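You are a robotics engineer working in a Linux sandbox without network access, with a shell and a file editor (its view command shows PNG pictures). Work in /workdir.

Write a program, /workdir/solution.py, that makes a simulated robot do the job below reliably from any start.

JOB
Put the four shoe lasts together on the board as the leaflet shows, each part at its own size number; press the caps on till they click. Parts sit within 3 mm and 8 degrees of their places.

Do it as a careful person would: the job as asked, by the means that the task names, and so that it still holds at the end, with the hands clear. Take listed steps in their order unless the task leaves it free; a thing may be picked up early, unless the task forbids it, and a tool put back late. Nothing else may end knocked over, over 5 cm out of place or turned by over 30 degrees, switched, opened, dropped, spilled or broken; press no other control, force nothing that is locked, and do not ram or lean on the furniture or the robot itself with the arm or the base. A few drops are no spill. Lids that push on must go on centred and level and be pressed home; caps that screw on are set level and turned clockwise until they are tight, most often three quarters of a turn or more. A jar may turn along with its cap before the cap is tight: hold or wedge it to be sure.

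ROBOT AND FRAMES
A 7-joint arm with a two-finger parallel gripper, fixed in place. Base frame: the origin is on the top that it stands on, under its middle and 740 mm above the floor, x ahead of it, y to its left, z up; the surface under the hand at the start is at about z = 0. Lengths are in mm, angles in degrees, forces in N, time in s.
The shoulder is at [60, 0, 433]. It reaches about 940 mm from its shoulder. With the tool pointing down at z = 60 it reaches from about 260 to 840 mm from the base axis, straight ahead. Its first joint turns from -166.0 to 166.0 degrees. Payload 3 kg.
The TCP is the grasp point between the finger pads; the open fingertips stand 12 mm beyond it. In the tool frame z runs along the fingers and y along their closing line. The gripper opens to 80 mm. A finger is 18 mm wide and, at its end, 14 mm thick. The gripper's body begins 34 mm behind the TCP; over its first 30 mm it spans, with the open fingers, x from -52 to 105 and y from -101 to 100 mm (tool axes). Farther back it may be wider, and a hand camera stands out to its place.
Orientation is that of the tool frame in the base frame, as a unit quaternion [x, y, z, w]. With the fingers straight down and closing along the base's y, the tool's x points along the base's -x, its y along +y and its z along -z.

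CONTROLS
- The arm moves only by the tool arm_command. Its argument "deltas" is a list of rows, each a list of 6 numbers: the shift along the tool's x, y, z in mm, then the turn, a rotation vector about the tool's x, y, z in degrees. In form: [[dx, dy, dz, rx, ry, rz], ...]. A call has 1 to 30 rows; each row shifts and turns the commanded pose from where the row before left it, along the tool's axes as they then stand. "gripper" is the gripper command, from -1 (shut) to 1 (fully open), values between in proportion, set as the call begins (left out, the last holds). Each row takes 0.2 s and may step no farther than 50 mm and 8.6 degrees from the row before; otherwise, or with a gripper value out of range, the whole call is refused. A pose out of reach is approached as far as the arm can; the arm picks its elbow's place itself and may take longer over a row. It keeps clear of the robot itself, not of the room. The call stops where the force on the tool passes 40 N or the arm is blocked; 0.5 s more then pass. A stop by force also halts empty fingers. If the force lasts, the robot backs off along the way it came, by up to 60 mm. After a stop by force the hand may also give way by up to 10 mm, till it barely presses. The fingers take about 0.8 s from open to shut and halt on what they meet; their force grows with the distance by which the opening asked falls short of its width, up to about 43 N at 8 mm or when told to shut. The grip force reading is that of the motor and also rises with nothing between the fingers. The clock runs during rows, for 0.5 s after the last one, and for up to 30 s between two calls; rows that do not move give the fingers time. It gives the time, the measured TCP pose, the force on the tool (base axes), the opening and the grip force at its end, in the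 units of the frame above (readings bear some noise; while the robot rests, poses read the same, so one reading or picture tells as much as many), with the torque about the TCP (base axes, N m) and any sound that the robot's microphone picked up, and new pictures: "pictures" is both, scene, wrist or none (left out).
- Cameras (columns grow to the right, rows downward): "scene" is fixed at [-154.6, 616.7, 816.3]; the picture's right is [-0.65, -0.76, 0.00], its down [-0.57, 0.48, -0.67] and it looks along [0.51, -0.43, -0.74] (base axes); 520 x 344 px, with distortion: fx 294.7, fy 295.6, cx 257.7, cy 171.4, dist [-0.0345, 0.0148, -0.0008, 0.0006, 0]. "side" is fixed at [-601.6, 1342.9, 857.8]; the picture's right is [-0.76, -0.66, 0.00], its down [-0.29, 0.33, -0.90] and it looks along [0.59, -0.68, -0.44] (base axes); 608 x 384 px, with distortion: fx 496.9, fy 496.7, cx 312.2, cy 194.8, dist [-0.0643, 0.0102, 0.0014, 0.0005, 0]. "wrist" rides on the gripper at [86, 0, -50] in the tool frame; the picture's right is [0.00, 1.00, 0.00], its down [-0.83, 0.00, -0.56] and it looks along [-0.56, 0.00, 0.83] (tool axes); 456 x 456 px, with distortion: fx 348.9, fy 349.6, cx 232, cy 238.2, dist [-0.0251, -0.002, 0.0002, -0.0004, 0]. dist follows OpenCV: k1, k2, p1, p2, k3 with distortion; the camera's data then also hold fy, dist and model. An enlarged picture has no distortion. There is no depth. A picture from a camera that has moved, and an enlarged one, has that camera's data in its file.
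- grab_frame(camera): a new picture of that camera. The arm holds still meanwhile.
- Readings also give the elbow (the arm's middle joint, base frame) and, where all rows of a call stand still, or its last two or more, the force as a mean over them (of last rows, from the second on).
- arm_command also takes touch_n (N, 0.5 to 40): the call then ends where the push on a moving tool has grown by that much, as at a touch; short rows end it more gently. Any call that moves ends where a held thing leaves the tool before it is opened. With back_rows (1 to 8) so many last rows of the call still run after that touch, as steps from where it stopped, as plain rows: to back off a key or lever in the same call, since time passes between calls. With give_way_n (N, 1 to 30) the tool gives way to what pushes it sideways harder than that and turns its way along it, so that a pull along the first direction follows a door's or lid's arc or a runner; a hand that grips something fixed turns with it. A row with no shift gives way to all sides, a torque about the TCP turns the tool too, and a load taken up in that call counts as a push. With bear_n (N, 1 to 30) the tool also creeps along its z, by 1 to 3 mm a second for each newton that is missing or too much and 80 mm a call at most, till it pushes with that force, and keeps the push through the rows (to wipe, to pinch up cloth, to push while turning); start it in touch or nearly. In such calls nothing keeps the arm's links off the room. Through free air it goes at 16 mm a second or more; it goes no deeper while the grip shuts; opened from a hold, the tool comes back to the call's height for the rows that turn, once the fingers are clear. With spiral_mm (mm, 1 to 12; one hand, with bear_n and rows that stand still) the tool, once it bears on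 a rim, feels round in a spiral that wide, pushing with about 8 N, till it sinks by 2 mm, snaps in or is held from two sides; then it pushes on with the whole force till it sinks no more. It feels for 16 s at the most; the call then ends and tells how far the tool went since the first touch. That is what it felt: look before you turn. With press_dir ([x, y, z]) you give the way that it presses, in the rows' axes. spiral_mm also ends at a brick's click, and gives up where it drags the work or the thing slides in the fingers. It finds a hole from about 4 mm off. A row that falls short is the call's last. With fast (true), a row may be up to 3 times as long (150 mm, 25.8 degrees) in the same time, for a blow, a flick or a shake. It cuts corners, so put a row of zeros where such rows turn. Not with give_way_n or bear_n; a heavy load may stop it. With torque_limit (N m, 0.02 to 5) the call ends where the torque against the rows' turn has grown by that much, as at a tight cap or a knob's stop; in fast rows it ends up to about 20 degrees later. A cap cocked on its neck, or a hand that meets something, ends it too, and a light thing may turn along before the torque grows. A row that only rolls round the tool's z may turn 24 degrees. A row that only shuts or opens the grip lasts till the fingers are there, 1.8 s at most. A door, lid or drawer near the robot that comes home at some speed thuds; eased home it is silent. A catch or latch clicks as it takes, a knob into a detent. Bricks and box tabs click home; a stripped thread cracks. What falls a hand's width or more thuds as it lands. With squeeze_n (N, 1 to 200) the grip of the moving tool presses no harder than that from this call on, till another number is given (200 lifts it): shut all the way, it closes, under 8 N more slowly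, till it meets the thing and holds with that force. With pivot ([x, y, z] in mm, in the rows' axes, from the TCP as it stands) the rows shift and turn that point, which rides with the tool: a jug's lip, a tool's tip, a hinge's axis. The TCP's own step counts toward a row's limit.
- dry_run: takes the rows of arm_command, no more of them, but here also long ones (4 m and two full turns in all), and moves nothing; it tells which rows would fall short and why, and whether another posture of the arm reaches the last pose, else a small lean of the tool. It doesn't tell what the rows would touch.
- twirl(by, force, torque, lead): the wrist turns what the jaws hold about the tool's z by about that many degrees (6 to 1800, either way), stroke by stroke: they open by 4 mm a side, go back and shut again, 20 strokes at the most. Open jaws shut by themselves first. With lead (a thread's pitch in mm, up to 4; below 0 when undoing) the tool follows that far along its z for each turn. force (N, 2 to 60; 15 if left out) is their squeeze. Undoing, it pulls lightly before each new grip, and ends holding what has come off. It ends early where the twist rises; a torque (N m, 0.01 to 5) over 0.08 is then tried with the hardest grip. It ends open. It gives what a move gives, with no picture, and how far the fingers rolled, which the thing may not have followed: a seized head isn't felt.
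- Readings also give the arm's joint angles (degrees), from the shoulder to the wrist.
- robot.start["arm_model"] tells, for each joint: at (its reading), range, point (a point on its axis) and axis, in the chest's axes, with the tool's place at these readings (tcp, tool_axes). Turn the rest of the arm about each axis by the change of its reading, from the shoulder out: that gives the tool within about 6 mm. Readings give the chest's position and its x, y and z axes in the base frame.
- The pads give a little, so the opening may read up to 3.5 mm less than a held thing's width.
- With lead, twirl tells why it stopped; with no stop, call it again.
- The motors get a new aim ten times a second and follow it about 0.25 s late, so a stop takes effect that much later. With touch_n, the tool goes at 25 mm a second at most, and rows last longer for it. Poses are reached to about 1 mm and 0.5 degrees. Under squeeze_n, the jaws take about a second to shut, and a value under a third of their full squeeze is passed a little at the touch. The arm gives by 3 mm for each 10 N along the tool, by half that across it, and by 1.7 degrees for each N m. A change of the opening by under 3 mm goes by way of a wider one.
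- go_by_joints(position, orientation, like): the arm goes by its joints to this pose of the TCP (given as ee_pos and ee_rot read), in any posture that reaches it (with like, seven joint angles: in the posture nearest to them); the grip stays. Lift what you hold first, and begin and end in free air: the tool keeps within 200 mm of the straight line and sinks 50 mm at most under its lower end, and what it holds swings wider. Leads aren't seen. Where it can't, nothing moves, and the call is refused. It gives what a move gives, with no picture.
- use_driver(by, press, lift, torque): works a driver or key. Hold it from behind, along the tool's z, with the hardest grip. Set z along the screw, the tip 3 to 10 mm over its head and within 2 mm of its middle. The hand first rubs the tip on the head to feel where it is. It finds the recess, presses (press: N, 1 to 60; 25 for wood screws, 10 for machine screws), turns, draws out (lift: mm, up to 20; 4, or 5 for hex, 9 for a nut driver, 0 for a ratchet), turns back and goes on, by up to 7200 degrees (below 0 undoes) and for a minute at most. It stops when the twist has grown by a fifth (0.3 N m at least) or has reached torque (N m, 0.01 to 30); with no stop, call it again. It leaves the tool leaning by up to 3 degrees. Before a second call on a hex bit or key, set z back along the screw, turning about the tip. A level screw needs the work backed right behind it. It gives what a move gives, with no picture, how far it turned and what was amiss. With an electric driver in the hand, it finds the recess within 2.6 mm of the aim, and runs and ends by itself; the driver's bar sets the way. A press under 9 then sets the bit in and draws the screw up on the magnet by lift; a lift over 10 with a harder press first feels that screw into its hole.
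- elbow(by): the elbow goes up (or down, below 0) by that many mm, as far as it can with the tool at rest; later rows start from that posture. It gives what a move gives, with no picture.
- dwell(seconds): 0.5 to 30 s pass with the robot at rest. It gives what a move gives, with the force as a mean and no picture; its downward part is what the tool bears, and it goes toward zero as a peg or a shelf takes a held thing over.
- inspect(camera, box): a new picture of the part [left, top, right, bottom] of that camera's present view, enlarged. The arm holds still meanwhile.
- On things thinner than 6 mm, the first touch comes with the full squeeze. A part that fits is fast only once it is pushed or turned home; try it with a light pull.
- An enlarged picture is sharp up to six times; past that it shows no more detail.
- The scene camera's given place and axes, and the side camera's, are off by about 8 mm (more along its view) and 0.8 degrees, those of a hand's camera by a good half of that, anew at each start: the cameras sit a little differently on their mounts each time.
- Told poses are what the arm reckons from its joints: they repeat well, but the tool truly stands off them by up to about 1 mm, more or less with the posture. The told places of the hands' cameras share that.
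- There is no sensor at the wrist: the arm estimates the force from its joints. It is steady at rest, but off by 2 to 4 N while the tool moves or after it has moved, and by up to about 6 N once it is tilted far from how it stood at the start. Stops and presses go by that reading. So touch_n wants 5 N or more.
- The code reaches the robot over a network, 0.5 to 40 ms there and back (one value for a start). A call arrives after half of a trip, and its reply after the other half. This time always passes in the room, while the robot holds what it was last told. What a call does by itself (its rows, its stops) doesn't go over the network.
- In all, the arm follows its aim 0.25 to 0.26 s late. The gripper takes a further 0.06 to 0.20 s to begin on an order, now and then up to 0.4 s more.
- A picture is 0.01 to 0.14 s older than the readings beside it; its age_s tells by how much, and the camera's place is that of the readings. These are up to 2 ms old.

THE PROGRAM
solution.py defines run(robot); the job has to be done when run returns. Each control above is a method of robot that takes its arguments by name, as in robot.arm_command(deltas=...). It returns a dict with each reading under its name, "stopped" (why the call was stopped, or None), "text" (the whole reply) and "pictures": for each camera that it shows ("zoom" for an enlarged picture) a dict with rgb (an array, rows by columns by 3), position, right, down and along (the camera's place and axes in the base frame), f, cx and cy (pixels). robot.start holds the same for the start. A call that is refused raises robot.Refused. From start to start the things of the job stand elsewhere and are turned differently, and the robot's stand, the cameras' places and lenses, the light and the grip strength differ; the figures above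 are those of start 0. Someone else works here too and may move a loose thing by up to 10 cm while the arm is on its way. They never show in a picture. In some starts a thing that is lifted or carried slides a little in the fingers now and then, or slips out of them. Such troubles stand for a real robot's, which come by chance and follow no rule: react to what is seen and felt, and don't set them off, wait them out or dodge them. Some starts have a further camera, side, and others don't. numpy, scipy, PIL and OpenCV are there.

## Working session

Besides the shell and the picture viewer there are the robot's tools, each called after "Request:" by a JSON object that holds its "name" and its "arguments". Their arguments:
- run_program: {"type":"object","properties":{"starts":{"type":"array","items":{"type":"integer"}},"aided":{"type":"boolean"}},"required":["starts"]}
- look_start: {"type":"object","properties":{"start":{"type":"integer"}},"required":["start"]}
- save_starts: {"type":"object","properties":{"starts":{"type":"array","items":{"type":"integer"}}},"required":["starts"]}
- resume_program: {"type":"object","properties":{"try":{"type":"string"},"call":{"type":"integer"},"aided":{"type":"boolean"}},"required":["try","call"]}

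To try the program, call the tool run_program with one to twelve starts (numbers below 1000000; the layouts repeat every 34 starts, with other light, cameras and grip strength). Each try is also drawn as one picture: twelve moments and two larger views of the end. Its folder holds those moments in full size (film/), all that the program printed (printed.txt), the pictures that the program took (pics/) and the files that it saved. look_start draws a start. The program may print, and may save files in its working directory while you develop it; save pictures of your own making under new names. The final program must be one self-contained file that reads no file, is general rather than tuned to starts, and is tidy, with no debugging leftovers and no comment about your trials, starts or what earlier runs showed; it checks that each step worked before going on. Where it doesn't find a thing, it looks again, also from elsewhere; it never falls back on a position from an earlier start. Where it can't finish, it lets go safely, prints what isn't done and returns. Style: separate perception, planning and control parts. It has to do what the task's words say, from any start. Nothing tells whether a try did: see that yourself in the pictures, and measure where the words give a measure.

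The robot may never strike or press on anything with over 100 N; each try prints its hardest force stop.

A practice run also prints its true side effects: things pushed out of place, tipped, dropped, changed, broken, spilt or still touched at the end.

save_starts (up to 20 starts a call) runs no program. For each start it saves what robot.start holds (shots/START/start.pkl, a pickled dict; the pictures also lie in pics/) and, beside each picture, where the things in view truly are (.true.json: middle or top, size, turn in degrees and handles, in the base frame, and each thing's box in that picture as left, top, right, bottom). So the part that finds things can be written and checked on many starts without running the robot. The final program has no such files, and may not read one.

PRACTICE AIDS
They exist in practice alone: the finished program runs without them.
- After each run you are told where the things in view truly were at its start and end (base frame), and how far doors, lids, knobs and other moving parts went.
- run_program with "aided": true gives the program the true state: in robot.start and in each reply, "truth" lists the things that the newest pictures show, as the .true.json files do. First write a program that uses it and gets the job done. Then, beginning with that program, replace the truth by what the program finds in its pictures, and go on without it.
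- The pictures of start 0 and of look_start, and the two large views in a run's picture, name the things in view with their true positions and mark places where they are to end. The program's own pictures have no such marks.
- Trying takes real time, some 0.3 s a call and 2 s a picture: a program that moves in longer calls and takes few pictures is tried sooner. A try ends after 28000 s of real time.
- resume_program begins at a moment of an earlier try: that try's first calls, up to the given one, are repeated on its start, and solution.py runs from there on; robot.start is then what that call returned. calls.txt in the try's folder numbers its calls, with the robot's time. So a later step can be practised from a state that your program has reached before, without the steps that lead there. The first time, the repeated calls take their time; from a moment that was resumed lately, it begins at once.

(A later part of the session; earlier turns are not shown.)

```bash
cd /workdir && cat dev/m2_plan.py
```

```text
# ======================================================================================================================
# Planning
#
# A grasp is the tool's pose in the frame of the thing. A way is a list of tool poses with straight moves between them.
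# A posture is the seven joint angles.
# ======================================================================================================================

OPEN, FINGERTIP = 80.0, 12.0
STAND_OFF = 100.0
ATTEMPTS = 12
DOVETAIL_PLAY = shift(x=0.8)
TWIST_MIDDLE = -JOINT_RANGE[6].mean()
HAND_BOXES = [np.array(box, float) for box in (
    [[-21, -101, -150], [21, 101, -34]],    # palm, with the handle and the cable behind it
    [[-52, -18, -82], [-21, 18, -43]],      # block on the palm
    [[72, -13, -85], [110, 13, -50]],       # camera
    [[21, -13, -99], [82, 13, -68]],        # its stalk
    [[-48, -48, -290], [48, 48, -100]])]    # flange
FOREARM_BOX = np.array([[-55.0, -82.0, -265.0], [55.0, 125.0, 53.0]])
WRIST_BOX = np.array([[0.0, -56.0, -290.0], [136.0, 56.0, -155.0]])


def pointing_down(yaw, pitch=0.0):
    """The tool with its camera looking toward yaw; with pitch above 0 the fingertips lead that way too."""
    return turn(z=yaw) @ turn(y=180.0 - pitch)


def yaw_of(tool):
    return heading(tool[:3, 1]) - 90.0


def bearing_of(tool):
    return heading(tool[:3, 3] - SHOULDER)


def twist_of(tool, near):
    """How far the wrist is wound: the tool's yaw against its bearing from the shoulder."""
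    return near + wrapped(yaw_of(tool) - bearing_of(tool) - near)


def around_shoulder(bearing, radius, height=0.0):
    """A pose at this distance from the first joint's axis, with its x pointing away from it."""
    return shift(*SHOULDER[:2], height) @ turn(z=bearing) @ shift(x=radius)


def line(start, goal, count):
    """The poses of a straight move, without its start."""
    step = difference(start, goal)
    return [stepped(start, step * share) for share in np.linspace(0, 1, count + 1)[1:]]


class Obstacles:
    """All that the arm and its load must keep clear of, as points with a margin each."""

    def __init__(self, scene, without=(), margin=3.0):
        sheet = leaflet_points(np.linspace(-0.5, 0.5, 43)[:, None], np.linspace(0, 1, 41)).reshape(-1, 3)
        strut = box_points(np.array([[-LEAFLET_DEPTH, -20.0, 0.0], [-LEAFLET_LEAN + 30, 20.0, 200.0]]), 20)
        foot = box_points(np.array([[-LEAFLET_DEPTH, -LEAFLET_WIDTH / 2, 0.0], [0.0, LEAFLET_WIDTH / 2, 0.0]]), 15)
        groups = [(carry(scene.leaflet, np.vstack([sheet, strut, foot])), margin + 5), (box_points(STAND_BOX, 15), 7.0),
                  (box_points(POST_BOX, 25), 20.0), (box_points(TRUNK_BOX, 24), 5.0)]
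        groups += [(carry(peg, corners(PEG_BOX)), margin) for peg in scene.pegs()]
        groups += [(carry(thing.pose, thing.shape.points), margin) for thing in scene.known() if thing not in without]
        self.points = np.vstack([points for points, _ in groups])
        self.margins = np.concatenate([np.full(len(points), room) for points, room in groups])
        self.to_board, self.to_wall, self.wall_margin = inverse(scene.board), inverse(scene.wall), margin + 3
        self.tree = KDTree(self.points)

    def _gap(self, frame, box):
        near = self.tree.query_ball_point(carry(frame, box.mean(axis=0)), np.linalg.norm(box[1] - box[0]) / 2 + 30)
        distances = box_distance(carry(inverse(frame), self.points[near]), box) - self.margins[near]
        outline = carry(frame, corners(box))
        return min(distances.min(initial=10.0), carry(self.to_wall, outline)[:, 0].min() - self.wall_margin,
                   outline[:, 2].min() - 1.0, box_distance(carry(self.to_board, outline), BOARD_BOX).min() - 1.0)

    def hand_room(self, tool, opening):
        """The least room (mm) beyond the margins that the hand has."""
        return min(self._gap(tool, box) for box in finger_boxes(opening) + HAND_BOXES)

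    def wrist_room(self, joints):
        frames, boxes = arm_frames(joints), (FOREARM_BOX, WRIST_BOX)
        return min(min(self._gap(frame, box), carry(frame, corners(box))[:, 2].min() - 20.0)
                   for frame, box in zip(frames, boxes))

    def room(self, tool, opening, load=None, joints=None):
        """The same for hand, wrist and load, which is a held thing's pose in the tool frame and its box."""
        joints = easiest_posture([tool])[1] if joints is None else joints
        if joints is None:
            return -np.inf
        load_room = self._gap(tool @ load[0], load[1]) if load else np.inf
        return min(self.hand_room(tool, opening), self.wrist_room(joints), load_room)


def strain(joints):
    """How awkward a posture is, by its swung elbow, its wound wrist and the joints near their ends."""
    margin = np.minimum(joints - JOINT_RANGE[:, 0], JOINT_RANGE[:, 1] - joints)
    cost = (joints[..., 2] / 60) ** 2 + (joints[..., 4] / 100) ** 2 + ((np.maximum(0, 10 - margin) / 6) ** 2).sum(-1)
    return np.where((margin > 1.5).all(axis=-1), cost, np.inf)


def easiest_posture(way):
    """The least strain with which the arm can follow a way, and the posture at its end (None if it can't)."""
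    options = np.array([postures(tool) for tool in way])
    cost = strain(options).max(axis=0)
    return cost.min(), options[-1, cost.argmin()] if np.isfinite(cost.min()) else None


def postures_along(joints, way):
    """The postures in which the arm will follow a way by itself: each is the nearest to the one before."""
    for tool in way:
        options = postures(tool)
        distances = np.linalg.norm(options - joints, axis=1)
        if np.isfinite(distances).any():
            joints = options[np.nanargmin(distances + 1e3 * np.isinf(strain(options)))]
        yield joints


def wrist_clears(joints, way, obstacles):
    """Whether wrist and forearm have room all along a way that starts from this posture."""
    needed = min(0.0, obstacles.wrist_room(joints) - 1.0)
    return all(obstacles.wrist_room(posture) >= needed for posture in postures_along(joints, way))


def swings(start, goal, twists):
    """Ways round the shoulder from start to goal, the most direct one first. twists: the wrist's at both ends."""
    first, last = (np.array([bearing_of(tool), np.linalg.norm((tool[:3, 3] - SHOULDER)[:2]), tool[2, 3], twist, share])
                   for tool, twist, share in zip((start, goal), twists, (0, 1)))
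    leans = [turn(z=-yaw_of(tool)) @ pose(rotation=tool[:3, :3]) for tool in (start, goal)]
    lean = difference(*leans)
    for height, radii in itertools.product((0, 170, 230, 310, 390), ((0, 900), (330, 900), (330, 500), (330, 380))):
        ends = [np.r_[end[0], np.clip(end[1], *radii), max(end[2], height), end[3:]] for end in (first, last)]
        way = []
        for one, other in itertools.pairwise([first, *ends, last]):
            span = other - one
            length = np.linalg.norm([np.radians(span[0]) * max(one[1], other[1]), span[1], span[2]])
            angle = np.hypot(span[0] + span[3], np.linalg.norm(lean[3:]) * span[4])
            count = int(np.ceil(max(length / 44, angle / 8) - 1e-6))
            way += [around_shoulder(*station[:3]) @ turn(z=station[3]) @ stepped(leans[0], lean * station[4])
                    for station in np.linspace(one, other, count + 1)[1:]]
        yield way or [goal]


def free_swings(joints, goal, obstacles, opening, load=None):
    """A few swings from a posture to a pose that are within reach and have room all the way."""
    start = tool_of(joints)
    twist = twist_of(start, -joints[4] - joints[6])
    needed = min(0.0, obstacles.room(start, opening, load, joints), obstacles.room(goal, opening, load)) - 1.0
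    windings = sorted(twist_of(goal, TWIST_MIDDLE) + np.array([-360, 0, 360]), key=lambda end: abs(end - TWIST_MIDDLE))
    for end in (end for end in windings if abs(end - TWIST_MIDDLE) < 200):
        yield from itertools.islice((way for way in swings(start, goal, (twist, end))
                                     if all(obstacles.room(tool, opening, load) >= needed for tool in way)), 2)


def cut_up(start, goal, step):
    """The postures from one to another, without the first, so close that no joint turns by more than the step."""
    return np.linspace(start, goal, int(np.ceil(np.abs(goal - start).max() / step)) + 1)[1:]


def relaxed_postures(joints, obstacles, opening, load=None):
    """Easy postures nearby to which the arm can go by its joints with room all the way."""
    start = tool_of(joints)
    twist = np.clip(twist_of(start, -joints[4] - joints[6]), -100, 190)
    needed = min(0.0, obstacles.room(start, opening, load, joints)) - 1.0
    for radius, height in ((np.linalg.norm((start[:3, 3] - SHOULDER)[:2]), 170), (370, 190), (360, 280), (380, 420)):
        tool = around_shoulder(bearing_of(start), np.clip(radius, 360, 600), max(height, start[2, 3]))
        _, goal = easiest_posture([tool @ pointing_down(twist)])
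        if goal is not None and all(obstacles.room(tool_of(between), opening, load, between) >= needed
                                    for between in cut_up(joints, goal, 4)):
            yield goal


@dataclass
class Grasp:
    """With aside, the hand comes down off centre along its closing line and the near finger draws the thing in."""
    tool: np.ndarray
    opening: float
    width: float
    cost: float
    aside: float = 0.0

    def at(self, frame):
        """The tool pose for taking a thing that has this pose."""
        return frame @ self.tool @ shift(y=self.aside)


def pinch(position, yaw, pitch):
    """The tool whose fingertips meet at this position."""
    return shift(*position) @ pointing_down(yaw, pitch) @ shift(z=-FINGERTIP)


def cap_grasps():
    for yaw, pitch in itertools.product(range(0, 360, 10), (0, -15, 15, -30, 30)):
        slant = np.sin(np.radians(pitch))
        tool = pinch((0, 0, 2.2 + (9 - 7 * abs(slant)) * abs(slant)), yaw, pitch) @ shift(x=-7 * slant)
        yield Grasp(tool, 40.0, 2 * CAP_RADIUS, abs(pitch) / 10)


def part_grasps(kind, size):
    """Grasps across the part, best low down and near its centre of mass, with the camera facing the joint."""
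    length, height = last_length(size), joint_height(size)
    if kind == HEEL:
        spots = [(-0.19 * length, height - below, cost) for below, cost in ((32, 0), (27, 0.7), (21, 1.6))]
        spots.append((-13.0, height - 26, 2))
        stances = list(itertools.product((180, 0), (0, -15, 15, -30, 30)))
    else:
        spots = [(0.135 * length, height / 2 - 11.2, 0), (0.135 * length, height / 3 + 2, 2)]
        stances = [(0, pitch) for pitch in (0, -15, 15, -30)]
    for (x, z, cost), (yaw, pitch), room in itertools.product(spots, stances, (18.0, 9.0)):
        _, half, _, top, _, exponent = last_profile(size, JOINT + (x + np.array([0.0, 9.0])) / length)
        width = 2 * (half * (1 - (z / top) ** exponent) ** (1 / exponent)).max()
        yield Grasp(pinch((x, 0, z), yaw, pitch), min(OPEN, 2 * half.max() + room), width,
                    cost + abs(pitch) / 10 + 2 * (yaw != stances[0][0]) + (room < 18))


@lru_cache(maxsize=None)
def fitting_grasps(kind, size):
    """The grasps on an upright thing with which it can be assembled."""
    return list(cap_grasps() if kind == CAP else part_grasps(kind, size))


def pinch_lines(kind, size):
    """Lines along which the fingers can close on a thing: a point and a direction in its frame, and a cost."""
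    if kind == CAP:
        return [((0, 0, CAP_HEIGHT / 2), direction, 0) for direction in circle(36)[:18]]
    length = last_length(size)
    if kind == HEEL:
        points = [((-0.19 * length, 0, 0.38 * joint_height(size)), 0)]
        turns = [(0, 0, 0), (0, 90, 0.5), (10, 0, 2), (20, 0, 3), (0, 20, 4)]
    else:
        points = [((0.2 * length, -1, 12), 0), ((0.1 * length, 0, 14), 2), ((0.33 * length, -1, 8), 2.5)]
        turns = [(0, 0, 0), (90, 0, 1.5), (10, 0, 1), (20, 0, 1.5), (40, 0, 2.5), (0, 18, 4), (0, 35, 6)]
    turns += [(-roll, -yaw, cost) for roll, yaw, cost in turns if (roll + yaw) % 90]
    return [(point, turn(x=roll, z=yaw)[:3, 1], aside + askew) for point, aside in points for roll, yaw, askew in turns]


def hand_corners(opening):
    return np.vstack([corners(box) for box in finger_boxes(opening) + HAND_BOXES])


def deepest_grasp(thing, aim, ground, room):
    """The grasp nearest to a tool pose that the ground and the thing's own bulk allow; None if it is too shallow."""
    skin = carry(inverse(aim) @ thing.pose, thing.shape.skin)
    grasps = []
    for x in (0.0, -4.0, 4.0, -8.0, 8.0):
        between, beneath = (skin[np.abs(skin[:, 0] - x) < half] for half in (10.5, 24.0))
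        near = between[np.abs(between[:, 2]) < FINGERTIP, 1]
        y = (near.min() + near.max()) / 2
        opening = min(OPEN, 2 * np.abs(between[between[:, 2] < FINGERTIP + 2, 1] - y).max() + room)
        hand = carry(aim @ shift(x, y), hand_corners(opening))
        sunk = (ground(hand - 10 * aim[:3, 2]) + 1.8 - hand[:, 2]).max()
        z = min(0.0, sunk / aim[2, 2], beneath[:, 2].min() - HAND_BOXES[0][1, 2] - 2.5)
        held = between[np.abs(between[:, 2] - z - 2) < 10, 1]
        if z > (-13.0 if thing.kind == CAP else -22.0) and opening > np.ptp(near) + 6 and len(held):
            cost = np.hypot(x, z) / 7 + (thing.kind == CAP) * max(0.0, -9.0 - z)
            grasps.append(Grasp(inverse(thing.pose) @ aim @ shift(x, y, z), opening, np.ptp(held), cost))
    return min(grasps, key=lambda grasp: grasp.cost, default=None)


def loose_grasps(thing, ground):
    """Grasps from all sides on a thing in any attitude, which serve for moving it or setting it upright."""
    for point, direction, cost in pinch_lines(thing.kind, thing.size):
        across = thing.pose[:3, :3] @ direction
        if abs(across[2]) > 0.42:
            continue
        for side, pitch, room in itertools.product((1, -1), (0, -15, 15, 27, 35, -30, -38, -42, -46, -50), (20.0, 10.0)):
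            aim = pinch(carry(thing.pose, point), heading(side * across) - 90, 0) @ shift(z=FINGERTIP)
            aim = aim @ turn(x=-np.degrees(np.arcsin(side * across[2]))) @ turn(y=-pitch)
            if grasp := deepest_grasp(thing, aim, ground, room):
                grasp.cost += cost + abs(pitch) / 30 + 3 * abs(across[2]) + (room < 20)
                yield grasp
                spare = (OPEN - grasp.opening) / 2
                for aside in (-spare, spare) if room < 20 and spare > 4 else ():
                    yield Grasp(grasp.tool, OPEN, grasp.width, grasp.cost + 2, aside)


@lru_cache(maxsize=None)
def hand_leans():
    """Directions in the tool frame that can be made to point down."""
    return np.array([(turn(y=pitch) @ turn(x=roll))[:3, 2] for pitch in range(-70, 71, 5) for roll in range(-48, 49, 8)])


def landings(shape, in_hand, opening):
    """Costs and poses over the origin in which a held thing can be let go: best upright, or tipping over to that."""
    downs = np.vstack([hand_leans() @ in_hand[:3, :3], [0, 0, -1]])
    lowest, hand = ((points @ downs.T).max(axis=0)
                    for points in (shape.points, carry(inverse(in_hand), hand_corners(opening))))
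    drop = np.maximum(0.0, hand + 3.0 - lowest)
    plumb = downs[:, :2] * shape.mass[2] / np.maximum(-downs[:, 2:], 1e-3)
    stays_toppled = np.linalg.norm(plumb / np.ptp(shape.hull[:, :2], axis=0), axis=1) > 0.27
    tilt, lean = np.degrees(np.arccos(np.clip([-downs[:, 2], downs @ in_hand[2, :3]], -1, 1)))
    costs = tilt / 12 + drop / 4 + 8 * stays_toppled + (lean / 45) ** 3
    for best in costs.argsort():
        frame = levelling(downs[best])
        yield costs[best], shift(*-carry(frame, shape.mass)[:2], lowest[best] + drop[best]) @ frame


def backed_off(tool):
    return tool @ shift(z=-STAND_OFF)


def approach(tool):
    """The way straight in to a pose from its stand-off."""
    return [backed_off(tool)] + line(backed_off(tool), tool, 4)


def approach_cost(tool, opening, obstacles, slack=2.5):
    """The cost of going straight in to a pose: high where the hand cuts into the margins, infinite beyond slack."""
    way, room = approach(tool), 0.0
    for step in way[::-1]:
        room = min(room, obstacles.hand_room(step, opening))
        if room < -slack:
            return np.inf
    cost, joints = easiest_posture(way[::2])
    return cost - 6 * room if joints is not None and obstacles.wrist_room(joints) >= 0 else np.inf


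def goal_of(scene, thing):
    """Where a thing is to end. A heel has some play about its peg, which the forepart is to take out."""
    if thing.kind == HEEL:
        return scene.lane(thing.size)
    heel, peg = scene.thing(HEEL, thing.size).pose, shift(x=peg_x(thing.size))
    if thing.kind == FOREPART:
        return pose((heel @ peg)[:3, 3], scene.board[:3, :3]) @ inverse(peg) @ DOVETAIL_PLAY
    return heel @ seat_on_heel(thing.size)


def is_at_place(scene, thing):
    """A heel that stands upright near its place can only be on its peg; the others are measured against it."""
    if not thing.upright or not (thing.kind == HEEL or scene.thing(HEEL, thing.size).placed):
        return False
    error = np.linalg.norm(thing.centre - carry(goal_of(scene, thing), thing.shape.centre))
    return error < (6.0 if thing.kind == HEEL else 2.2)


def things_due(scene):
    """The things of the leaflet's earliest unfinished step that are still worth trying, the least troublesome first."""
    left = [thing for thing in scene.things if not thing.placed and thing.failures < ATTEMPTS
            and (thing.kind == HEEL or scene.thing(HEEL, thing.size).placed)]
    return sorted((thing for thing in left if thing.kind == left[0].kind), key=lambda thing: thing.failures)


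def goals_for(scene, thing, tool_in_thing):
    """The poses in which a held thing may end: a cap may be turned about its pin to suit the hand."""
    if thing.kind != CAP:
        return [goal_of(scene, thing)]
    return [goal_of(scene, thing) @ turn(z=yaw - yaw_of(tool_in_thing)) for yaw in (180, 0, 135, 225, 90, 270)]


def best_first(options, extra_cost):
    """The options of (cost, option) pairs by their cost plus an extra one, which is only worked out when needed."""
    queue = [(cost, number, False, option) for number, (cost, option) in enumerate(options)]
    heapq.heapify(queue)
    while queue:
        cost, number, complete, option = heapq.heappop(queue)
        if complete:
            yield option
        elif np.isfinite(cost := cost + extra_cost(option)):
            heapq.heappush(queue, (cost, number, True, option))


def pick_plans(scene, thing, fitting, obstacles=None):
    """Grasps with which the thing can be taken and then assembled (if fitting) or set down; the best one first."""
    obstacles = obstacles or Obstacles(scene, without=[thing])

    def effort(grasp):
        cost = approach_cost(grasp.at(thing.pose), grasp.opening, obstacles) / 3
        if not np.isfinite(cost):
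            return cost
        if not fitting:
            return cost + next(landings(thing.shape, inverse(grasp.tool), grasp.width + 20))[0]
        costs = (approach_cost(goal @ grasp.tool, grasp.width + 10, obstacles, slack=1.5)
                 for goal in goals_for(scene, thing, grasp.tool))
        return cost + next(filter(np.isfinite, costs), np.inf) / 3

    if fitting:
        grasps = fitting_grasps(thing.kind, thing.size) if thing.upright else []
    else:
        grasps = loose_grasps(thing, scene.ground)
    return best_first([(grasp.cost + 2.5 * sum(np.allclose(grasp.tool, tool, atol=0.05) for tool in thing.tried), grasp)
                       for grasp in grasps], effort)


def blockers(scene, thing):
    """The loose neighbours without any one of which the thing could be taken."""
    near = [other for other in scene.known(but=thing)
            if not other.placed and np.linalg.norm(other.centre - thing.centre) < 200]
    return [other for other in near
            if next(pick_plans(scene, thing, False, Obstacles(scene, without=[thing, other])), None)]


def free_spots(scene, thing):
    """Spots on the table with room all round, turned so that the thing is handy there; near ones first."""
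    others = Obstacles(scene, without=[thing]).points[:, :2]
    others = np.vstack([others, carry(scene.board, box_points(BOARD_BOX, 30))[:, :2]])
    table = ConvexHull(scene.table).equations
    needed, spots = np.linalg.norm(np.ptp(thing.shape.hull[:, :2], axis=0)) / 2 + 12, []
    for angle, radius in itertools.product(range(-120, 121, 4), range(320, 660, 25)):
        frame = around_shoulder(angle, radius)
        room = np.linalg.norm(others - frame[:2, 3], axis=1).min()
        if room > needed and (table[:, :2] @ frame[:2, 3] + table[:, 2]).max() < 15:
            spots.append((np.linalg.norm(frame[:3, 3] - thing.centre) + abs(radius - 450) - 6 * min(room, 140), frame))
    ahead = 180 * (thing.kind == HEEL)
    return [frame @ turn(z=yaw + ahead) for _, frame in sorted(spots, key=lambda spot: spot[0])[:20:2]
            for yaw in (90, 135, 45, 180, 0, -45, -90)]


def search_places(last_seen):
    """Points to look at for a missing thing and the sides to look from: where it was, then all over the table."""
    near = [] if last_seen is None else [(last_seen, side) for side in (0, 180, 90, -90)]
    rings = ((420, 0, range(120, -121, -40)), (190, 180, range(-100, 101, 50)), (720, 0, range(125, -126, -25)),
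             (420, 120, range(-100, 101, 40)))
    return near + [(around_shoulder(bearing, radius)[:3, 3], side)
                   for radius, side, bearings in rings for bearing in bearings]


def viewpoints(point, distance, yaws, obstacles):
    """Tool poses from which the camera has a point in the middle of its picture, the handiest first."""
    tools = []
    for yaw, pitch in itertools.product(yaws, (-15, 0, -30, 15)):
        camera = pointing_down(yaw, pitch) @ TOLD_MOUNT
        tool = shift(*(point - distance * camera[:3, 2] - camera[:3, 3])) @ pointing_down(yaw, pitch)
        cramped = max(0.0, 270 - np.linalg.norm((tool[:3, 3] - SHOULDER)[:2])) / 15
        tools.append((abs(pitch + 10) / 10 + abs(wrapped(yaw - yaws[0])) / 60 + cramped, tool))

    def effort(tool):
        return easiest_posture([tool])[0] if obstacles.room(tool, OPEN) >= 0 else np.inf

    return best_first(tools, effort)
```

```bash
cd /workdir && cat dev/m3_ctrl.py | sed -n 1,290p
```

```text
# ======================================================================================================================
# Control
# ======================================================================================================================

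IN_HAND = np.array([3.0, 0.5, 3.0, 0.7, 6.0, 0.7])
SURVEY_HEIGHT, CARRY_HEIGHT = 460.0, 105.0
EMPTY = 8.0
OUT_OF_REACH = "out of reach"


class Trouble(Exception):
    """A step did not work."""


def grip_command(opening):
    return 2 * min(opening, OPEN) / OPEN - 1


class Arm:
    """Moves, grips and looks. Keeps track of the commanded pose, since the robot takes steps relative to it."""

    def __init__(self, robot):
        self.robot = robot
        self.mount_error, self.gains = np.zeros(6), np.ones(3)
        self._read(robot.start)
        self.aim = self.pose

    def _read(self, reply):
        self.reply = reply
        self.pose = pose(reply["ee_pos"], Rotation.from_quat(reply["ee_rot"]).as_matrix())
        self.opening, self.joints = reply["width"], np.array(reply["joint angles"])
        self.heard = " ".join(row for row in reply["text"].splitlines() if row.startswith("heard"))

    def _rows(self, way):
        return [difference(one, other).tolist() for one, other in itertools.pairwise([self.aim] + way)]

    def reaches(self, way):
        stride = int(np.ceil(len(way) / 29))
        try:
            text = self.robot.dry_run(deltas=self._rows(way[::-stride][::-1]))["text"]
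        except self.robot.Refused:
            return False
        if "every row is in reach" not in text: log(" DRY", self.joints, len(way), way[-1][:3, 3], text[-230:])  #DEV
        return "every row is in reach" in text

    def take_posture(self, goal):
        """Go by the joints, in legs so short that the robot has no cause for a detour. Returns if it got there."""
        for joints in cut_up(self.joints, goal, 40):
            tool = tool_of(joints)
            q0, t0 = self.joints, self.reply["time"]  #DEV
            try:
                self._read(self.robot.go_by_joints(position=tool[:3, 3].tolist(), like=joints.tolist(),
                                                   orientation=Rotation.from_matrix(tool[:3, :3]).as_quat().tolist()))
            except self.robot.Refused:
                log(" REFUSED", self.joints, joints, tool[:3, 3])  #DEV
                return False
            dev_swing(self, q0, t0, joints)  #DEV
            self.aim = self.pose if self.reply["stopped"] else tool
            if self.reply["stopped"]:
                raise Trouble(f"the arm stopped: {self.reply['stopped']}")
        return True

    def follow(self, way, **options):
        """Go through the poses and settle. Returns why the arm stopped on the way, or None."""
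        steps = []
        for one, other in itertools.pairwise([self.aim] + way):
            step = difference(one, other)
            steps += line(one, other, int(max(np.linalg.norm(step[:3]) / 49, np.linalg.norm(step[3:]) / 8.5)) + 1)
        steps.append(steps[-1])
        for first in range(0, len(steps), 30):
            part = steps[first:first + 30]
            self._read(self.robot.arm_command(deltas=self._rows(part), **options))
            self.aim = part[-1]
            if self.reply["stopped"] or OUT_OF_REACH in self.reply["text"]:
                self.aim = self.pose
                log(" STOP", self.joints.round(), self.reply["ee_pos"], self.reply["contact_force"], self.opening, (self.reply["stopped"] or self.reply["text"][-200:])[:70])  #DEV
                return self.reply["stopped"] or OUT_OF_REACH
        return None

    def move(self, way, **options):
        stop = self.follow(way, **options)
        if stop:
            raise Trouble(f"the arm stopped: {stop}")

    def withdraw(self, way):
        """Go as far along a way as the arm reaches."""
        stop = self.follow(way)
        if stop not in (None, OUT_OF_REACH):
            raise Trouble(f"the arm stopped: {stop}")

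    def grip(self, opening):
        self._read(self.robot.arm_command(deltas=[[0.0] * 6] * 2, gripper=grip_command(opening)))

    def look(self):
        view = View(self.robot.grab_frame(camera="wrist")["pictures"]["wrist"], self.opening)
        view.calibrate(self.mount_error)
        view.balance(self.gains)
        self.aim = self.pose = view.tool
        keep(self, view)  #DEV
        return view


class Job:
    def __init__(self, robot):
        self.arm = Arm(robot)
        self.scene = None
        self.current, self.held, self.in_hand = None, None, None

    # ---- Getting about -----------------------------------------------------------------------------------------------

    def surroundings(self):
        """The obstacles, the opening and the load for a move through free air."""
        load = (self.in_hand, self.held.shape.box) if self.held else None
        return Obstacles(self.scene, without=[self.held], margin=10.0), self.arm.opening, load

    def relax(self):
        """Undo the swing of elbow and wrist that the arm gathers in long moves and in tight places."""
        arm = self.arm
        for _ in range(2):
            if abs(arm.joints[2]) < 35 and abs(arm.joints[4]) < 50:
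                return
            log(" relax", arm.joints, arm.pose[:3, 3])  #DEV
            goal = next(relaxed_postures(arm.joints, *self.surroundings()), None)
            if goal is None or not arm.take_posture(goal):
                roomy = around_shoulder(bearing_of(arm.pose), 360, max(arm.pose[2, 3], 200))
                way = next(free_swings(arm.joints, pose(roomy[:3, 3], arm.pose[:3, :3]), *self.surroundings()), None)
                log(" relax by way of", way and way[-1][:3, 3])  #DEV
                arm.withdraw(way or [arm.pose])

    def go_to(self, way):
        """Go to the first pose of a way if the arm can follow the rest from there. Returns whether it did."""
        self.relax()
        arm, obstacles = self.arm, Obstacles(self.scene, without=[self.held], margin=0.0)
        for swing in free_swings(arm.joints, way[0], *self.surroundings()):
            if not wrist_clears(arm.joints, swing + way[1:], obstacles): log(" WRIST no", way[-1][:3, 3], np.array([obstacles.wrist_room(q) for q in postures_along(arm.joints, swing + way[1:])]).round().astype(int))  #DEV
            if wrist_clears(arm.joints, swing + way[1:], obstacles) and arm.reaches(swing + way[1:]):
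                expected = list(postures_along(arm.joints, swing))[-1]  #DEV
                arm.move(swing)
                log("  [predict", round(np.abs(expected - arm.joints).max()), expected.round(), arm.joints.round(), wrist_clears(arm.joints, way[1:], obstacles))  #DEV
                return wrist_clears(arm.joints, way[1:], obstacles)
        return False

    def looks_at(self, point, distance, sides, leeway=40):
        """Pictures of a point from those of these sides that the camera can get to; side 0 is the robot's."""
        if self.arm.opening < OPEN - 5:
            self.arm.grip(OPEN)
        for side in sides:
            yaws = heading(point - SHOULDER) + side + np.array(sorted(range(-leeway, leeway + 1, 20), key=abs))
            tools = itertools.islice(viewpoints(point, distance, yaws, Obstacles(self.scene, margin=25.0)), 6)
            if any(self.go_to([tool]) for tool in tools):
                yield self.arm.look()

    # ---- Finding things ----------------------------------------------------------------------------------------------

    def survey(self):
        """Sweep the table from high up, find the board and the leaflet, and calibrate the camera on the board."""
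        arm = self.arm
        arm.withdraw([shift(z=SURVEY_HEIGHT - arm.pose[2, 3]) @ arm.pose])
        side = 1 if arm.joints[0] < 0 else -1
        views = []
        for pitch, bearings in ((-20, np.linspace(-102, 102, 7)), (-5, np.linspace(85, -85, 6))):
            for bearing in side * bearings:
                tool = around_shoulder(bearing, 385, SURVEY_HEIGHT) @ pointing_down(0, pitch)
                arm.withdraw(next(swings(arm.pose, tool, (twist_of(arm.pose, -arm.joints[6]), 0))))
                views.append(arm.look())
            arm.gains = grey_gains(views)
            for view in views:
                view.balance(arm.gains)
            board = rough_board(views)
            if board is not None:
                break
        else:
            raise Trouble("the board was not found")
        board, arm.mount_error, _ = fit_board_and_mount(views, board, arm.mount_error)
        leaflet = find_leaflet(views, board)
        self.scene = Scene(board, leaflet, find_wall(views, leaflet))
        self.scene.find_parts(views, 0.55)
        middle = carry(board, [10.0, 0.0, 0.0])
        front = heading(-board[:3, 0]) - heading(middle - SHOULDER)
        views += self.looks_at(middle, 310, front + np.array([0, 90, 180]), leeway=20)
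        board, arm.mount_error, agreeing = fit_board_and_mount(views, board, arm.mount_error)
        log("mount", arm.mount_error, agreeing, len(views), board[:2, 3], heading(board[:, 0]))  #DEV
        if agreeing < 600:
            raise Trouble("the outlines on the board were not recognised")
        leaflet = find_leaflet(views, board)
        self.scene = Scene(board, leaflet, find_wall(views, leaflet))
        self.scene.find_parts(views, 0.55)
        self.scene.find_caps(views)
        self.scene.note_table()
        log("missing", [str(t) for t in self.scene.missing()])  #DEV

    def search(self, thing):
        """Look for a missing thing, and examine from three sides whatever might be it."""
        places, thing.last_seen, examined = search_places(thing.last_seen), None, []
        thing.failures += 0.25
        for point, side in places:
            for view in self.looks_at(point, 380, [side], leeway=160):
                self.scene.update(view)
                leads = sorted(self.scene.leads(view, thing), key=lambda lead: np.linalg.norm(lead - point))
                log("search", thing, point, thing.pose is not None, np.array(leads).ravel())  #DEV
                for lead in leads:
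                    if thing.pose is None and sum(np.linalg.norm(lead - other) < 40 for other in examined) < 2:
                        sides = 30 * len(examined) + np.array([0, 110, -100, 180, 55, -50])
                        self.scene.identify([view, *itertools.islice(self.looks_at(lead, 290, sides), 3)], lead)
                        examined.append(lead)
            if thing.pose is not None:
                thing.placed = is_at_place(self.scene, thing)
                return
        thing.failures += ATTEMPTS / 2
        raise Trouble("it was not found")

    def confirm(self, thing, views=()):
        """Check that the thing is at its place, from further sides if these pictures leave a doubt."""
        scene, heel = self.scene, self.scene.thing(HEEL, thing.size)
        for view in itertools.chain(views, self.looks_at(thing.centre, 240, (0, 90, -90))):
            if thing is not heel:
                scene.follow(view, heel)
            thing.placed = scene.follow(view, thing) and is_at_place(scene, thing)
            log(" confirm", thing, thing.placed, difference(goal_of(scene, thing), thing.pose), np.linalg.norm(thing.centre - carry(goal_of(scene, thing), thing.shape.centre)))  #DEV
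            if thing.placed:
                return
        thing.lose(upset=True)
        raise Trouble("it does not sit at its place")

    # ---- Taking and letting go ---------------------------------------------------------------------------------------

    def reach_for(self, thing, fitting):
        """Go to the stand-off of the best grasp that the arm reaches. Returns that grasp, or None."""
        for grasp in itertools.islice(pick_plans(self.scene, thing, fitting), 8):
            if self.go_to(approach(grasp.at(thing.pose))[::2]):
                return grasp
        return None

    def check_before_taking(self, thing, grasp):
        """See from the stand-off that the thing still lies as it did, and that the way to it is free."""
        scene, planned, view = self.scene, thing.pose, self.arm.look()
        scene.update(view)
        if thing.pose is None or np.abs(difference(planned, thing.pose)).max() > 12:
            raise Trouble("it is no longer where it was")
        match = scene.match([view], thing, thing.pose)
        log(" hover", difference(planned, thing.pose), match.support, match.in_sight, self.arm.joints)  #DEV
        if match.in_sight > 0.3 and match.support < (0.5 if thing.kind == CAP else 0.62):
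            thing.lose(upset=True)
            raise Trouble("it does not lie as it seemed to")
        if approach_cost(grasp.at(thing.pose), grasp.opening, Obstacles(scene, without=[thing]), slack=4.0) == np.inf:
            thing.tried.append(grasp.tool)
            raise Trouble("something is in the way")

    def take(self, thing, grasp):
        """From the stand-off, close the fingers on the thing and lift it."""
        arm, scene = self.arm, self.scene
        log("take", thing, thing.pose[:3, 3], "tilt", tilt_of(thing.pose), "cost", grasp.cost, "lean", 180 - tilt_of(grasp.at(thing.pose)), "t", arm.reply["time"])  #DEV
        self.check_before_taking(thing, grasp)
        tool, rise = grasp.at(thing.pose), shift(z=65 if thing in scene.strays() else 10)
        thing.tried.append(grasp.tool)
        arm.grip(grasp.opening)
        arm.move([backed_off(tool), tool @ shift(z=-70)])
        arm.move([tool], touch_n=12)
        match = scene.match([arm.look()], thing, thing.pose, reaches=(4, 2, 1.5))
        log(" at grasp", difference(thing.pose, match.pose), match.support, match.in_sight, difference(tool, arm.pose))  #DEV
        if match.in_sight > 0.15:
            if match.support < 0.3 or np.abs(difference(thing.pose, match.pose)).max() > 6:
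                raise Trouble("it is not between the fingers")
            thing.pose = match.pose
        in_hand = inverse(grasp.tool)
        in_hand[[0, 2], 3] = (inverse(arm.pose) @ thing.pose)[[0, 2], 3]
        arm.grip(0.0)
        log(" width", arm.opening, grasp.width, arm.reply["gripper_force"])  #DEV
        if arm.opening < EMPTY or abs(arm.opening - grasp.width) > 12:
            raise Trouble("the fingers did not close on it")
        self.held, self.in_hand = thing, in_hand
        arm.withdraw([rise @ tool, rise @ backed_off(tool)])

    def measure_load(self, view):
        """Measure how the held thing sits in the fingers. Returns whether it was recognised."""
        thing, tool = self.held, view.tool
        slack = IN_HAND * (0.5 if thing.kind == CAP else 1)
        slides = itertools.product((0, 6, -6), (0, 6, 12, -6), (0, 12, -12, 24, -24))
        best = Match(tool @ self.in_hand)
        for x, z, pitch in sorted(slides, key=lambda slide: np.linalg.norm(np.multiply(slide, [1.2, 1, 0.5]))):
            start = tool @ shift(x, 0, z + FINGERTIP) @ turn(y=pitch) @ shift(z=-FINGERTIP) @ self.in_hand
            match = self.scene.match([view], thing, start, slack=slack, axes=tool[:3, :3], reaches=(5, 2.5, 1.5, 1.5))
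            if match.support > best.support + 0.1 and match.in_sight > (0.25 if x or z or pitch else 0.12):
                best = match
            if best.support > (0.55 if thing.kind == CAP else 0.8):
                break
        log(" in hand", difference(tool @ self.in_hand, best.pose), best.support, best.in_sight, self.arm.opening)  #DEV
        if best.support > 0.45:
```

```bash
cd /workdir && cat dev/m3_ctrl.py | sed -n 290,510p; cat dev/m4_dev.py
```

```text
        if best.support > 0.45:
            thing.pose, self.in_hand = best.pose, inverse(tool) @ best.pose
        return best.support > 0.45

    def check_load(self, goal):
        """Take a picture, and see in it that the held thing can still be brought to its goal. Returns the picture."""
        view, obstacles = self.arm.look(), Obstacles(self.scene, without=[self.held], margin=0.0)
        if not self.measure_load(view) or approach_cost(self.holding(goal), view.opening + 10, obstacles) == np.inf:
            raise Trouble("it has shifted in the fingers")
        return view

    def holding(self, frame):
        """The tool pose that brings the held thing to this pose."""
        return frame @ inverse(self.in_hand)

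    def load_error(self, frame):
        return difference(frame, self.arm.pose @ self.in_hand)

    def bring_over(self, goals, opening, ahead=0.0):
        """Carry the held thing to above the first of the goals that is in reach, and return that goal."""
        obstacles = Obstacles(self.scene, without=[self.held], margin=0.0)
        for goal in goals:
            end = self.holding(goal)
            high = self.holding(shift(z=max(45.0, CARRY_HEIGHT - goal[2, 3])) @ goal @ shift(x=ahead))
            if approach_cost(end, opening, obstacles, slack=1.0) < np.inf and self.go_to([high, end]):
                return goal
        raise Trouble("no place for it is in reach")

    def release(self, frame, play=12.0):
        """Open, and back out from the thing that now has this pose."""
        self.held.pose, self.held = frame, None
        self.arm.grip(self.arm.opening + play)
        self.arm.withdraw([backed_off(self.arm.pose)])

    def set_down(self):
        """Put the held thing on a free spot of the table, as nearly upright as the hand allows."""
        arm, thing = self.arm, self.held
        self.measure_load(arm.look())
        spots, best = free_spots(self.scene, thing), landings(thing.shape, self.in_hand, arm.opening + 20)
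        goals = (spot @ landing for _, landing in itertools.islice(best, 0, 60, 12) for spot in spots)
        goal = self.bring_over(goals, arm.opening + 20)
        log(" set down", thing, goal[:3, 3], heading(goal[:, 0]), "tilt", tilt_of(goal), "lean", 180 - tilt_of(self.holding(goal)))  #DEV
        arm.move([self.holding(shift(z=22) @ goal)])
        arm.follow([self.holding(shift(z=-2) @ goal)], touch_n=10)
        thing.pose = goal
        self.let_go()

    def let_go(self):
        """Open wide and back out from a thing that may tip over."""
        thing, self.held = self.held, None
        thing.lose(upset=True)
        self.arm.grip(self.arm.opening + 20)
        self.arm.follow([backed_off(self.arm.pose)])

    # ---- The three steps of the leaflet ------------------------------------------------------------------------------

    def fit_heel(self, heel):
        """Lower the heel over its peg."""
        arm, scene = self.arm, self.scene
        hover = shift(z=PEG_BOX[1, 2] + 8)
        goal = self.bring_over([goal_of(scene, heel)], arm.opening + 10)
        self.check_load(goal)
        for offset in ((0, 0), (0, 0), (1.2, 0), (-1.2, 0), (0, 1.2), (0, -1.2)):
            arm.move([self.holding(goal @ hover)])
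            view = self.check_load(goal)
            board = board_in_view(view, scene.board, view.clutter(scene.known()))
            log(" board", difference(scene.board, board), arm.joints)  #DEV
            goal = board @ shift(y=LANE_Y[heel.size])
            arm.move([self.holding(goal @ shift(*offset, -4) @ hover)])
            arm.follow([self.holding(goal @ shift(*offset, -0.7))], touch_n=12)
            self.check_load(goal)
            log(" seated", self.load_error(goal), arm.reply["contact_force"])  #DEV
            if self.load_error(goal)[2] < 6:
                return self.seat(goal)
            arm.move([shift(z=hover[2, 3] - self.load_error(goal)[2]) @ arm.pose])
        raise Trouble("it does not go on its peg")

    def fit_forepart(self, forepart):
        """Slide the forepart's tenon down the dovetail of its heel."""
        arm, scene = self.arm, self.scene
        heel, top = scene.thing(HEEL, forepart.size), joint_height(forepart.size)
        hover = shift(22, 0, top + 6)
        goal = self.bring_over([goal_of(scene, forepart)], arm.opening + 10, ahead=hover[0, 3])
        self.check_load(goal)
        for offset in ((0, 0), (0.9, 0), (0.3, 0.9), (0.3, -0.9), (-0.6, 0), (1.6, 0)):
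            arm.move([self.holding(goal @ hover)])
            view = self.check_load(goal)
            if not scene.follow(view, heel):
                heel.lose(upset=True)
                raise Trouble("its heel is not seen on the peg")
            goal, joint = goal_of(scene, forepart), heel.pose @ DOVETAIL_PLAY
            for height in (6, 3, 0.8):
                arm.move([self.holding(joint @ shift(*offset, top + height))])
                arm.look()
            arm.follow([self.holding(joint @ shift(*offset, top - 7.5))], touch_n=10)
            self.check_load(goal)
            log(" entry", self.load_error(joint @ shift(z=top)), arm.reply["contact_force"], "askew", difference(goal, joint))  #DEV
            if self.load_error(joint)[2] < top - 5.5:
                arm.follow([self.holding(joint @ shift(z=top - 25)), self.holding(goal @ shift(z=5))], touch_n=15)
                if self.load_error(goal)[2] < top - 20:
                    return self.seat(goal)
            arm.move([shift(z=top + 8 - self.load_error(goal)[2]) @ arm.pose])
        raise Trouble("it does not go into the dovetail")

    def seat(self, goal):
        """Lower the held part the rest of its way, let go, and check that it is at its place."""
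        part = self.held
        for touch in (12, 20):
            self.arm.follow([self.holding(goal @ shift(z=-0.5))], touch_n=touch)
            log(" down", self.load_error(goal), self.arm.reply["contact_force"])  #DEV
            if self.load_error(goal)[2] < 2:
                break
        self.release(goal)
        self.confirm(part, [self.arm.look()])

    def fit_cap(self, cap):
        """Press the cap on its pin till it clicks."""
        arm, scene = self.arm, self.scene
        hover = shift(z=PIN_HEIGHT + 22)
        goal = self.bring_over(goals_for(scene, cap, inverse(self.in_hand)), arm.opening + 10)
        for depth in (9, 12, 14):
            arm.move([self.holding(goal @ hover)])
            seat = scene.match([self.check_load(goal)], Thing(SEAT, cap.size), goal, reaches=(5, 3, 1.5, 1))
            log(" seat", difference(goal, seat.pose), seat.support, seat.in_sight)  #DEV
            goal = seat.pose if seat.support > 0.5 else goal
            arm.move([self.holding(goal @ shift(z=PIN_HEIGHT + 3))])
            arm.follow([self.holding(goal @ shift(z=-depth))], touch_n=32)
            log(" pressed", self.load_error(goal), arm.reply["contact_force"], arm.heard)  #DEV
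            if "snap" in arm.heard or "click" in arm.heard:
                arm.follow([self.holding(goal)])
                self.release(goal)
                return self.confirm(cap, [arm.look()])
        raise Trouble("it does not click")

    # ---- The whole job -----------------------------------------------------------------------------------------------

    def advance(self, due):
        """Assemble one of the things that are due or, if none is ready for that, make one ready."""
        scene = self.scene
        for self.current in scene.missing():
            if self.current.last_seen is not None:
                return self.search(self.current)
        wanted = [thing for thing in scene.strays() if thing.failures < ATTEMPTS][:1] or due
        for self.current in wanted:
            grasp = self.current in due and self.current.pose is not None and self.reach_for(self.current, fitting=True)
            if grasp:
                self.take(self.current, grasp)
                return {HEEL: self.fit_heel, FOREPART: self.fit_forepart, CAP: self.fit_cap}[self.held.kind](self.held)
        thing = self.current = wanted[0]
        thing.failures += 1
        if thing.pose is None:
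            return self.search(thing)
        for loose in itertools.chain([thing], blockers(scene, thing)):
            grasp = self.reach_for(loose, fitting=False)
            if grasp:
                self.take(loose, grasp)
                return self.set_down()
        thing.lose(upset=True)
        raise Trouble("no grasp reaches it")

    def recover(self):
        """Get to a state with empty fingers in free air, and see what lies below."""
        arm = self.arm
        for _ in range(3):
            with suppress(Trouble):
                if self.held and arm.opening > EMPTY:
                    arm.withdraw([shift(z=max(0.0, CARRY_HEIGHT - (arm.pose @ self.in_hand)[2, 3])) @ arm.pose])
                    self.set_down()
        if self.held and arm.opening > EMPTY:
            arm.follow([shift(z=-arm.pose[2, 3]) @ arm.pose], touch_n=10)
            self.held.pose = arm.pose @ self.in_hand
            self.let_go()
        elif self.held:
            self.held.lose(upset=True, near=arm.pose[:3, 3] * [1, 1, 0])
            self.held = None
        elif arm.reply["gripper_force"] > 5:
            arm.grip(max(arm.opening, 30) + 10)
        arm.follow([arm.pose @ shift(z=min(0.0, arm.pose[2, 3] - 135))])
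        self.scene.update(arm.look())

    def attempt(self, action, *arguments):
        try:
            action(*arguments)
        except Trouble as trouble:
            print(f"{self.current}: {trouble}")
            log(f"TROUBLE {self.current}: {trouble}")  #DEV
            self.current.failures += 1
            self.recover()

    def inspect(self):
        """Look at each last once more. Returns whether all that was assembled is still at its place."""
        placed = [thing for thing in self.scene.things if thing.placed]
        for size in SIZES:
            views = list(self.looks_at(carry(self.scene.lane(size), [0.0, 0.0, 30.0]), 260, [0], leeway=160))
            for self.current in (thing for thing in placed if thing.size == size):
                if self.current.kind == HEEL or self.scene.thing(HEEL, size).placed:
                    self.attempt(self.confirm, self.current, views)
        return all(thing.placed for thing in placed)

    def work(self):
        self.survey()
        for _ in range(3):
            while due := things_due(self.scene):
                self.attempt(self.advance, due)
            if self.inspect():
                break


def run(robot):
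    job = Job(robot)
    try:
        job.work()
    except Trouble as trouble:
        print(trouble)
    finally:  #DEV
        dump(job)  #DEV
    left = [str(thing) for thing in job.scene.things if not thing.placed] if job.scene else ["everything"]
    print("Not done: " + ", ".join(left) if left else "All four lasts are together.")


import pickle, time
_LOG = []; _VIEWS = []
def log(*a):
    with np.printoptions(precision=2, suppress=True, linewidth=200):
        _LOG.append(" ".join(f"{x:.2f}" if isinstance(x, float) else str(x) for x in a))
    open("log.txt", "a").write(_LOG[-1] + "\n")
_JOB = []
def keep(arm, view):
    import copy
    job = _JOB[0] if _JOB else None
    st = None
    if job and job.scene:
        st = dict(things=[(t.kind, t.size, t.pose, t.placed) for t in job.scene.things], board=job.scene.board, leaflet=job.scene.leaflet, wall=job.scene.wall, table=job.scene.table,
                  held=job.held and (job.held.kind, job.held.size), in_hand=job.in_hand)
    pic = dict(rgb=view.raw.astype(np.uint8), f=view.focal[0], fy=view.focal[1], cx=view.middle[0] + .5, cy=view.middle[1] + .5, dist=view.distortion,
               position=view.told[:3, 3], right=view.told[:3, 0], down=view.told[:3, 1], along=view.told[:3, 2])
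    _VIEWS.append(dict(pic=pic, opening=arm.opening, mount=arm.mount_error, gains=arm.gains, state=st, t=arm.reply["time"]))
    log(f"  [view {len(_VIEWS) - 1} t={arm.reply['time']}]")
def dump(job):
    pickle.dump(_VIEWS, open("views.pkl", "wb"))
_init = Job.__init__
def _new(self, robot):
    _init(self, robot); _JOB.append(self)
Job.__init__ = _new
def dev_swing(arm, q0, t0, goal):
    dq = arm.joints - q0
    pts = np.array([tool_of(q0 + dq * s)[:3, 3] for s in np.linspace(0, 1, 12)])
    want = 0.8 + max(np.linalg.norm(np.diff(pts, axis=0), axis=1).sum() / 260, np.abs(dq).max() / 43)
    took = arm.reply["time"] - t0
    if arm.reply["stopped"] or np.abs(arm.joints - goal).max() > 8:
        log(" SWING", q0, goal, arm.joints, arm.reply["stopped"], arm.opening)
    log(f"  [swing {took:.1f} {want:.1f}]")
```

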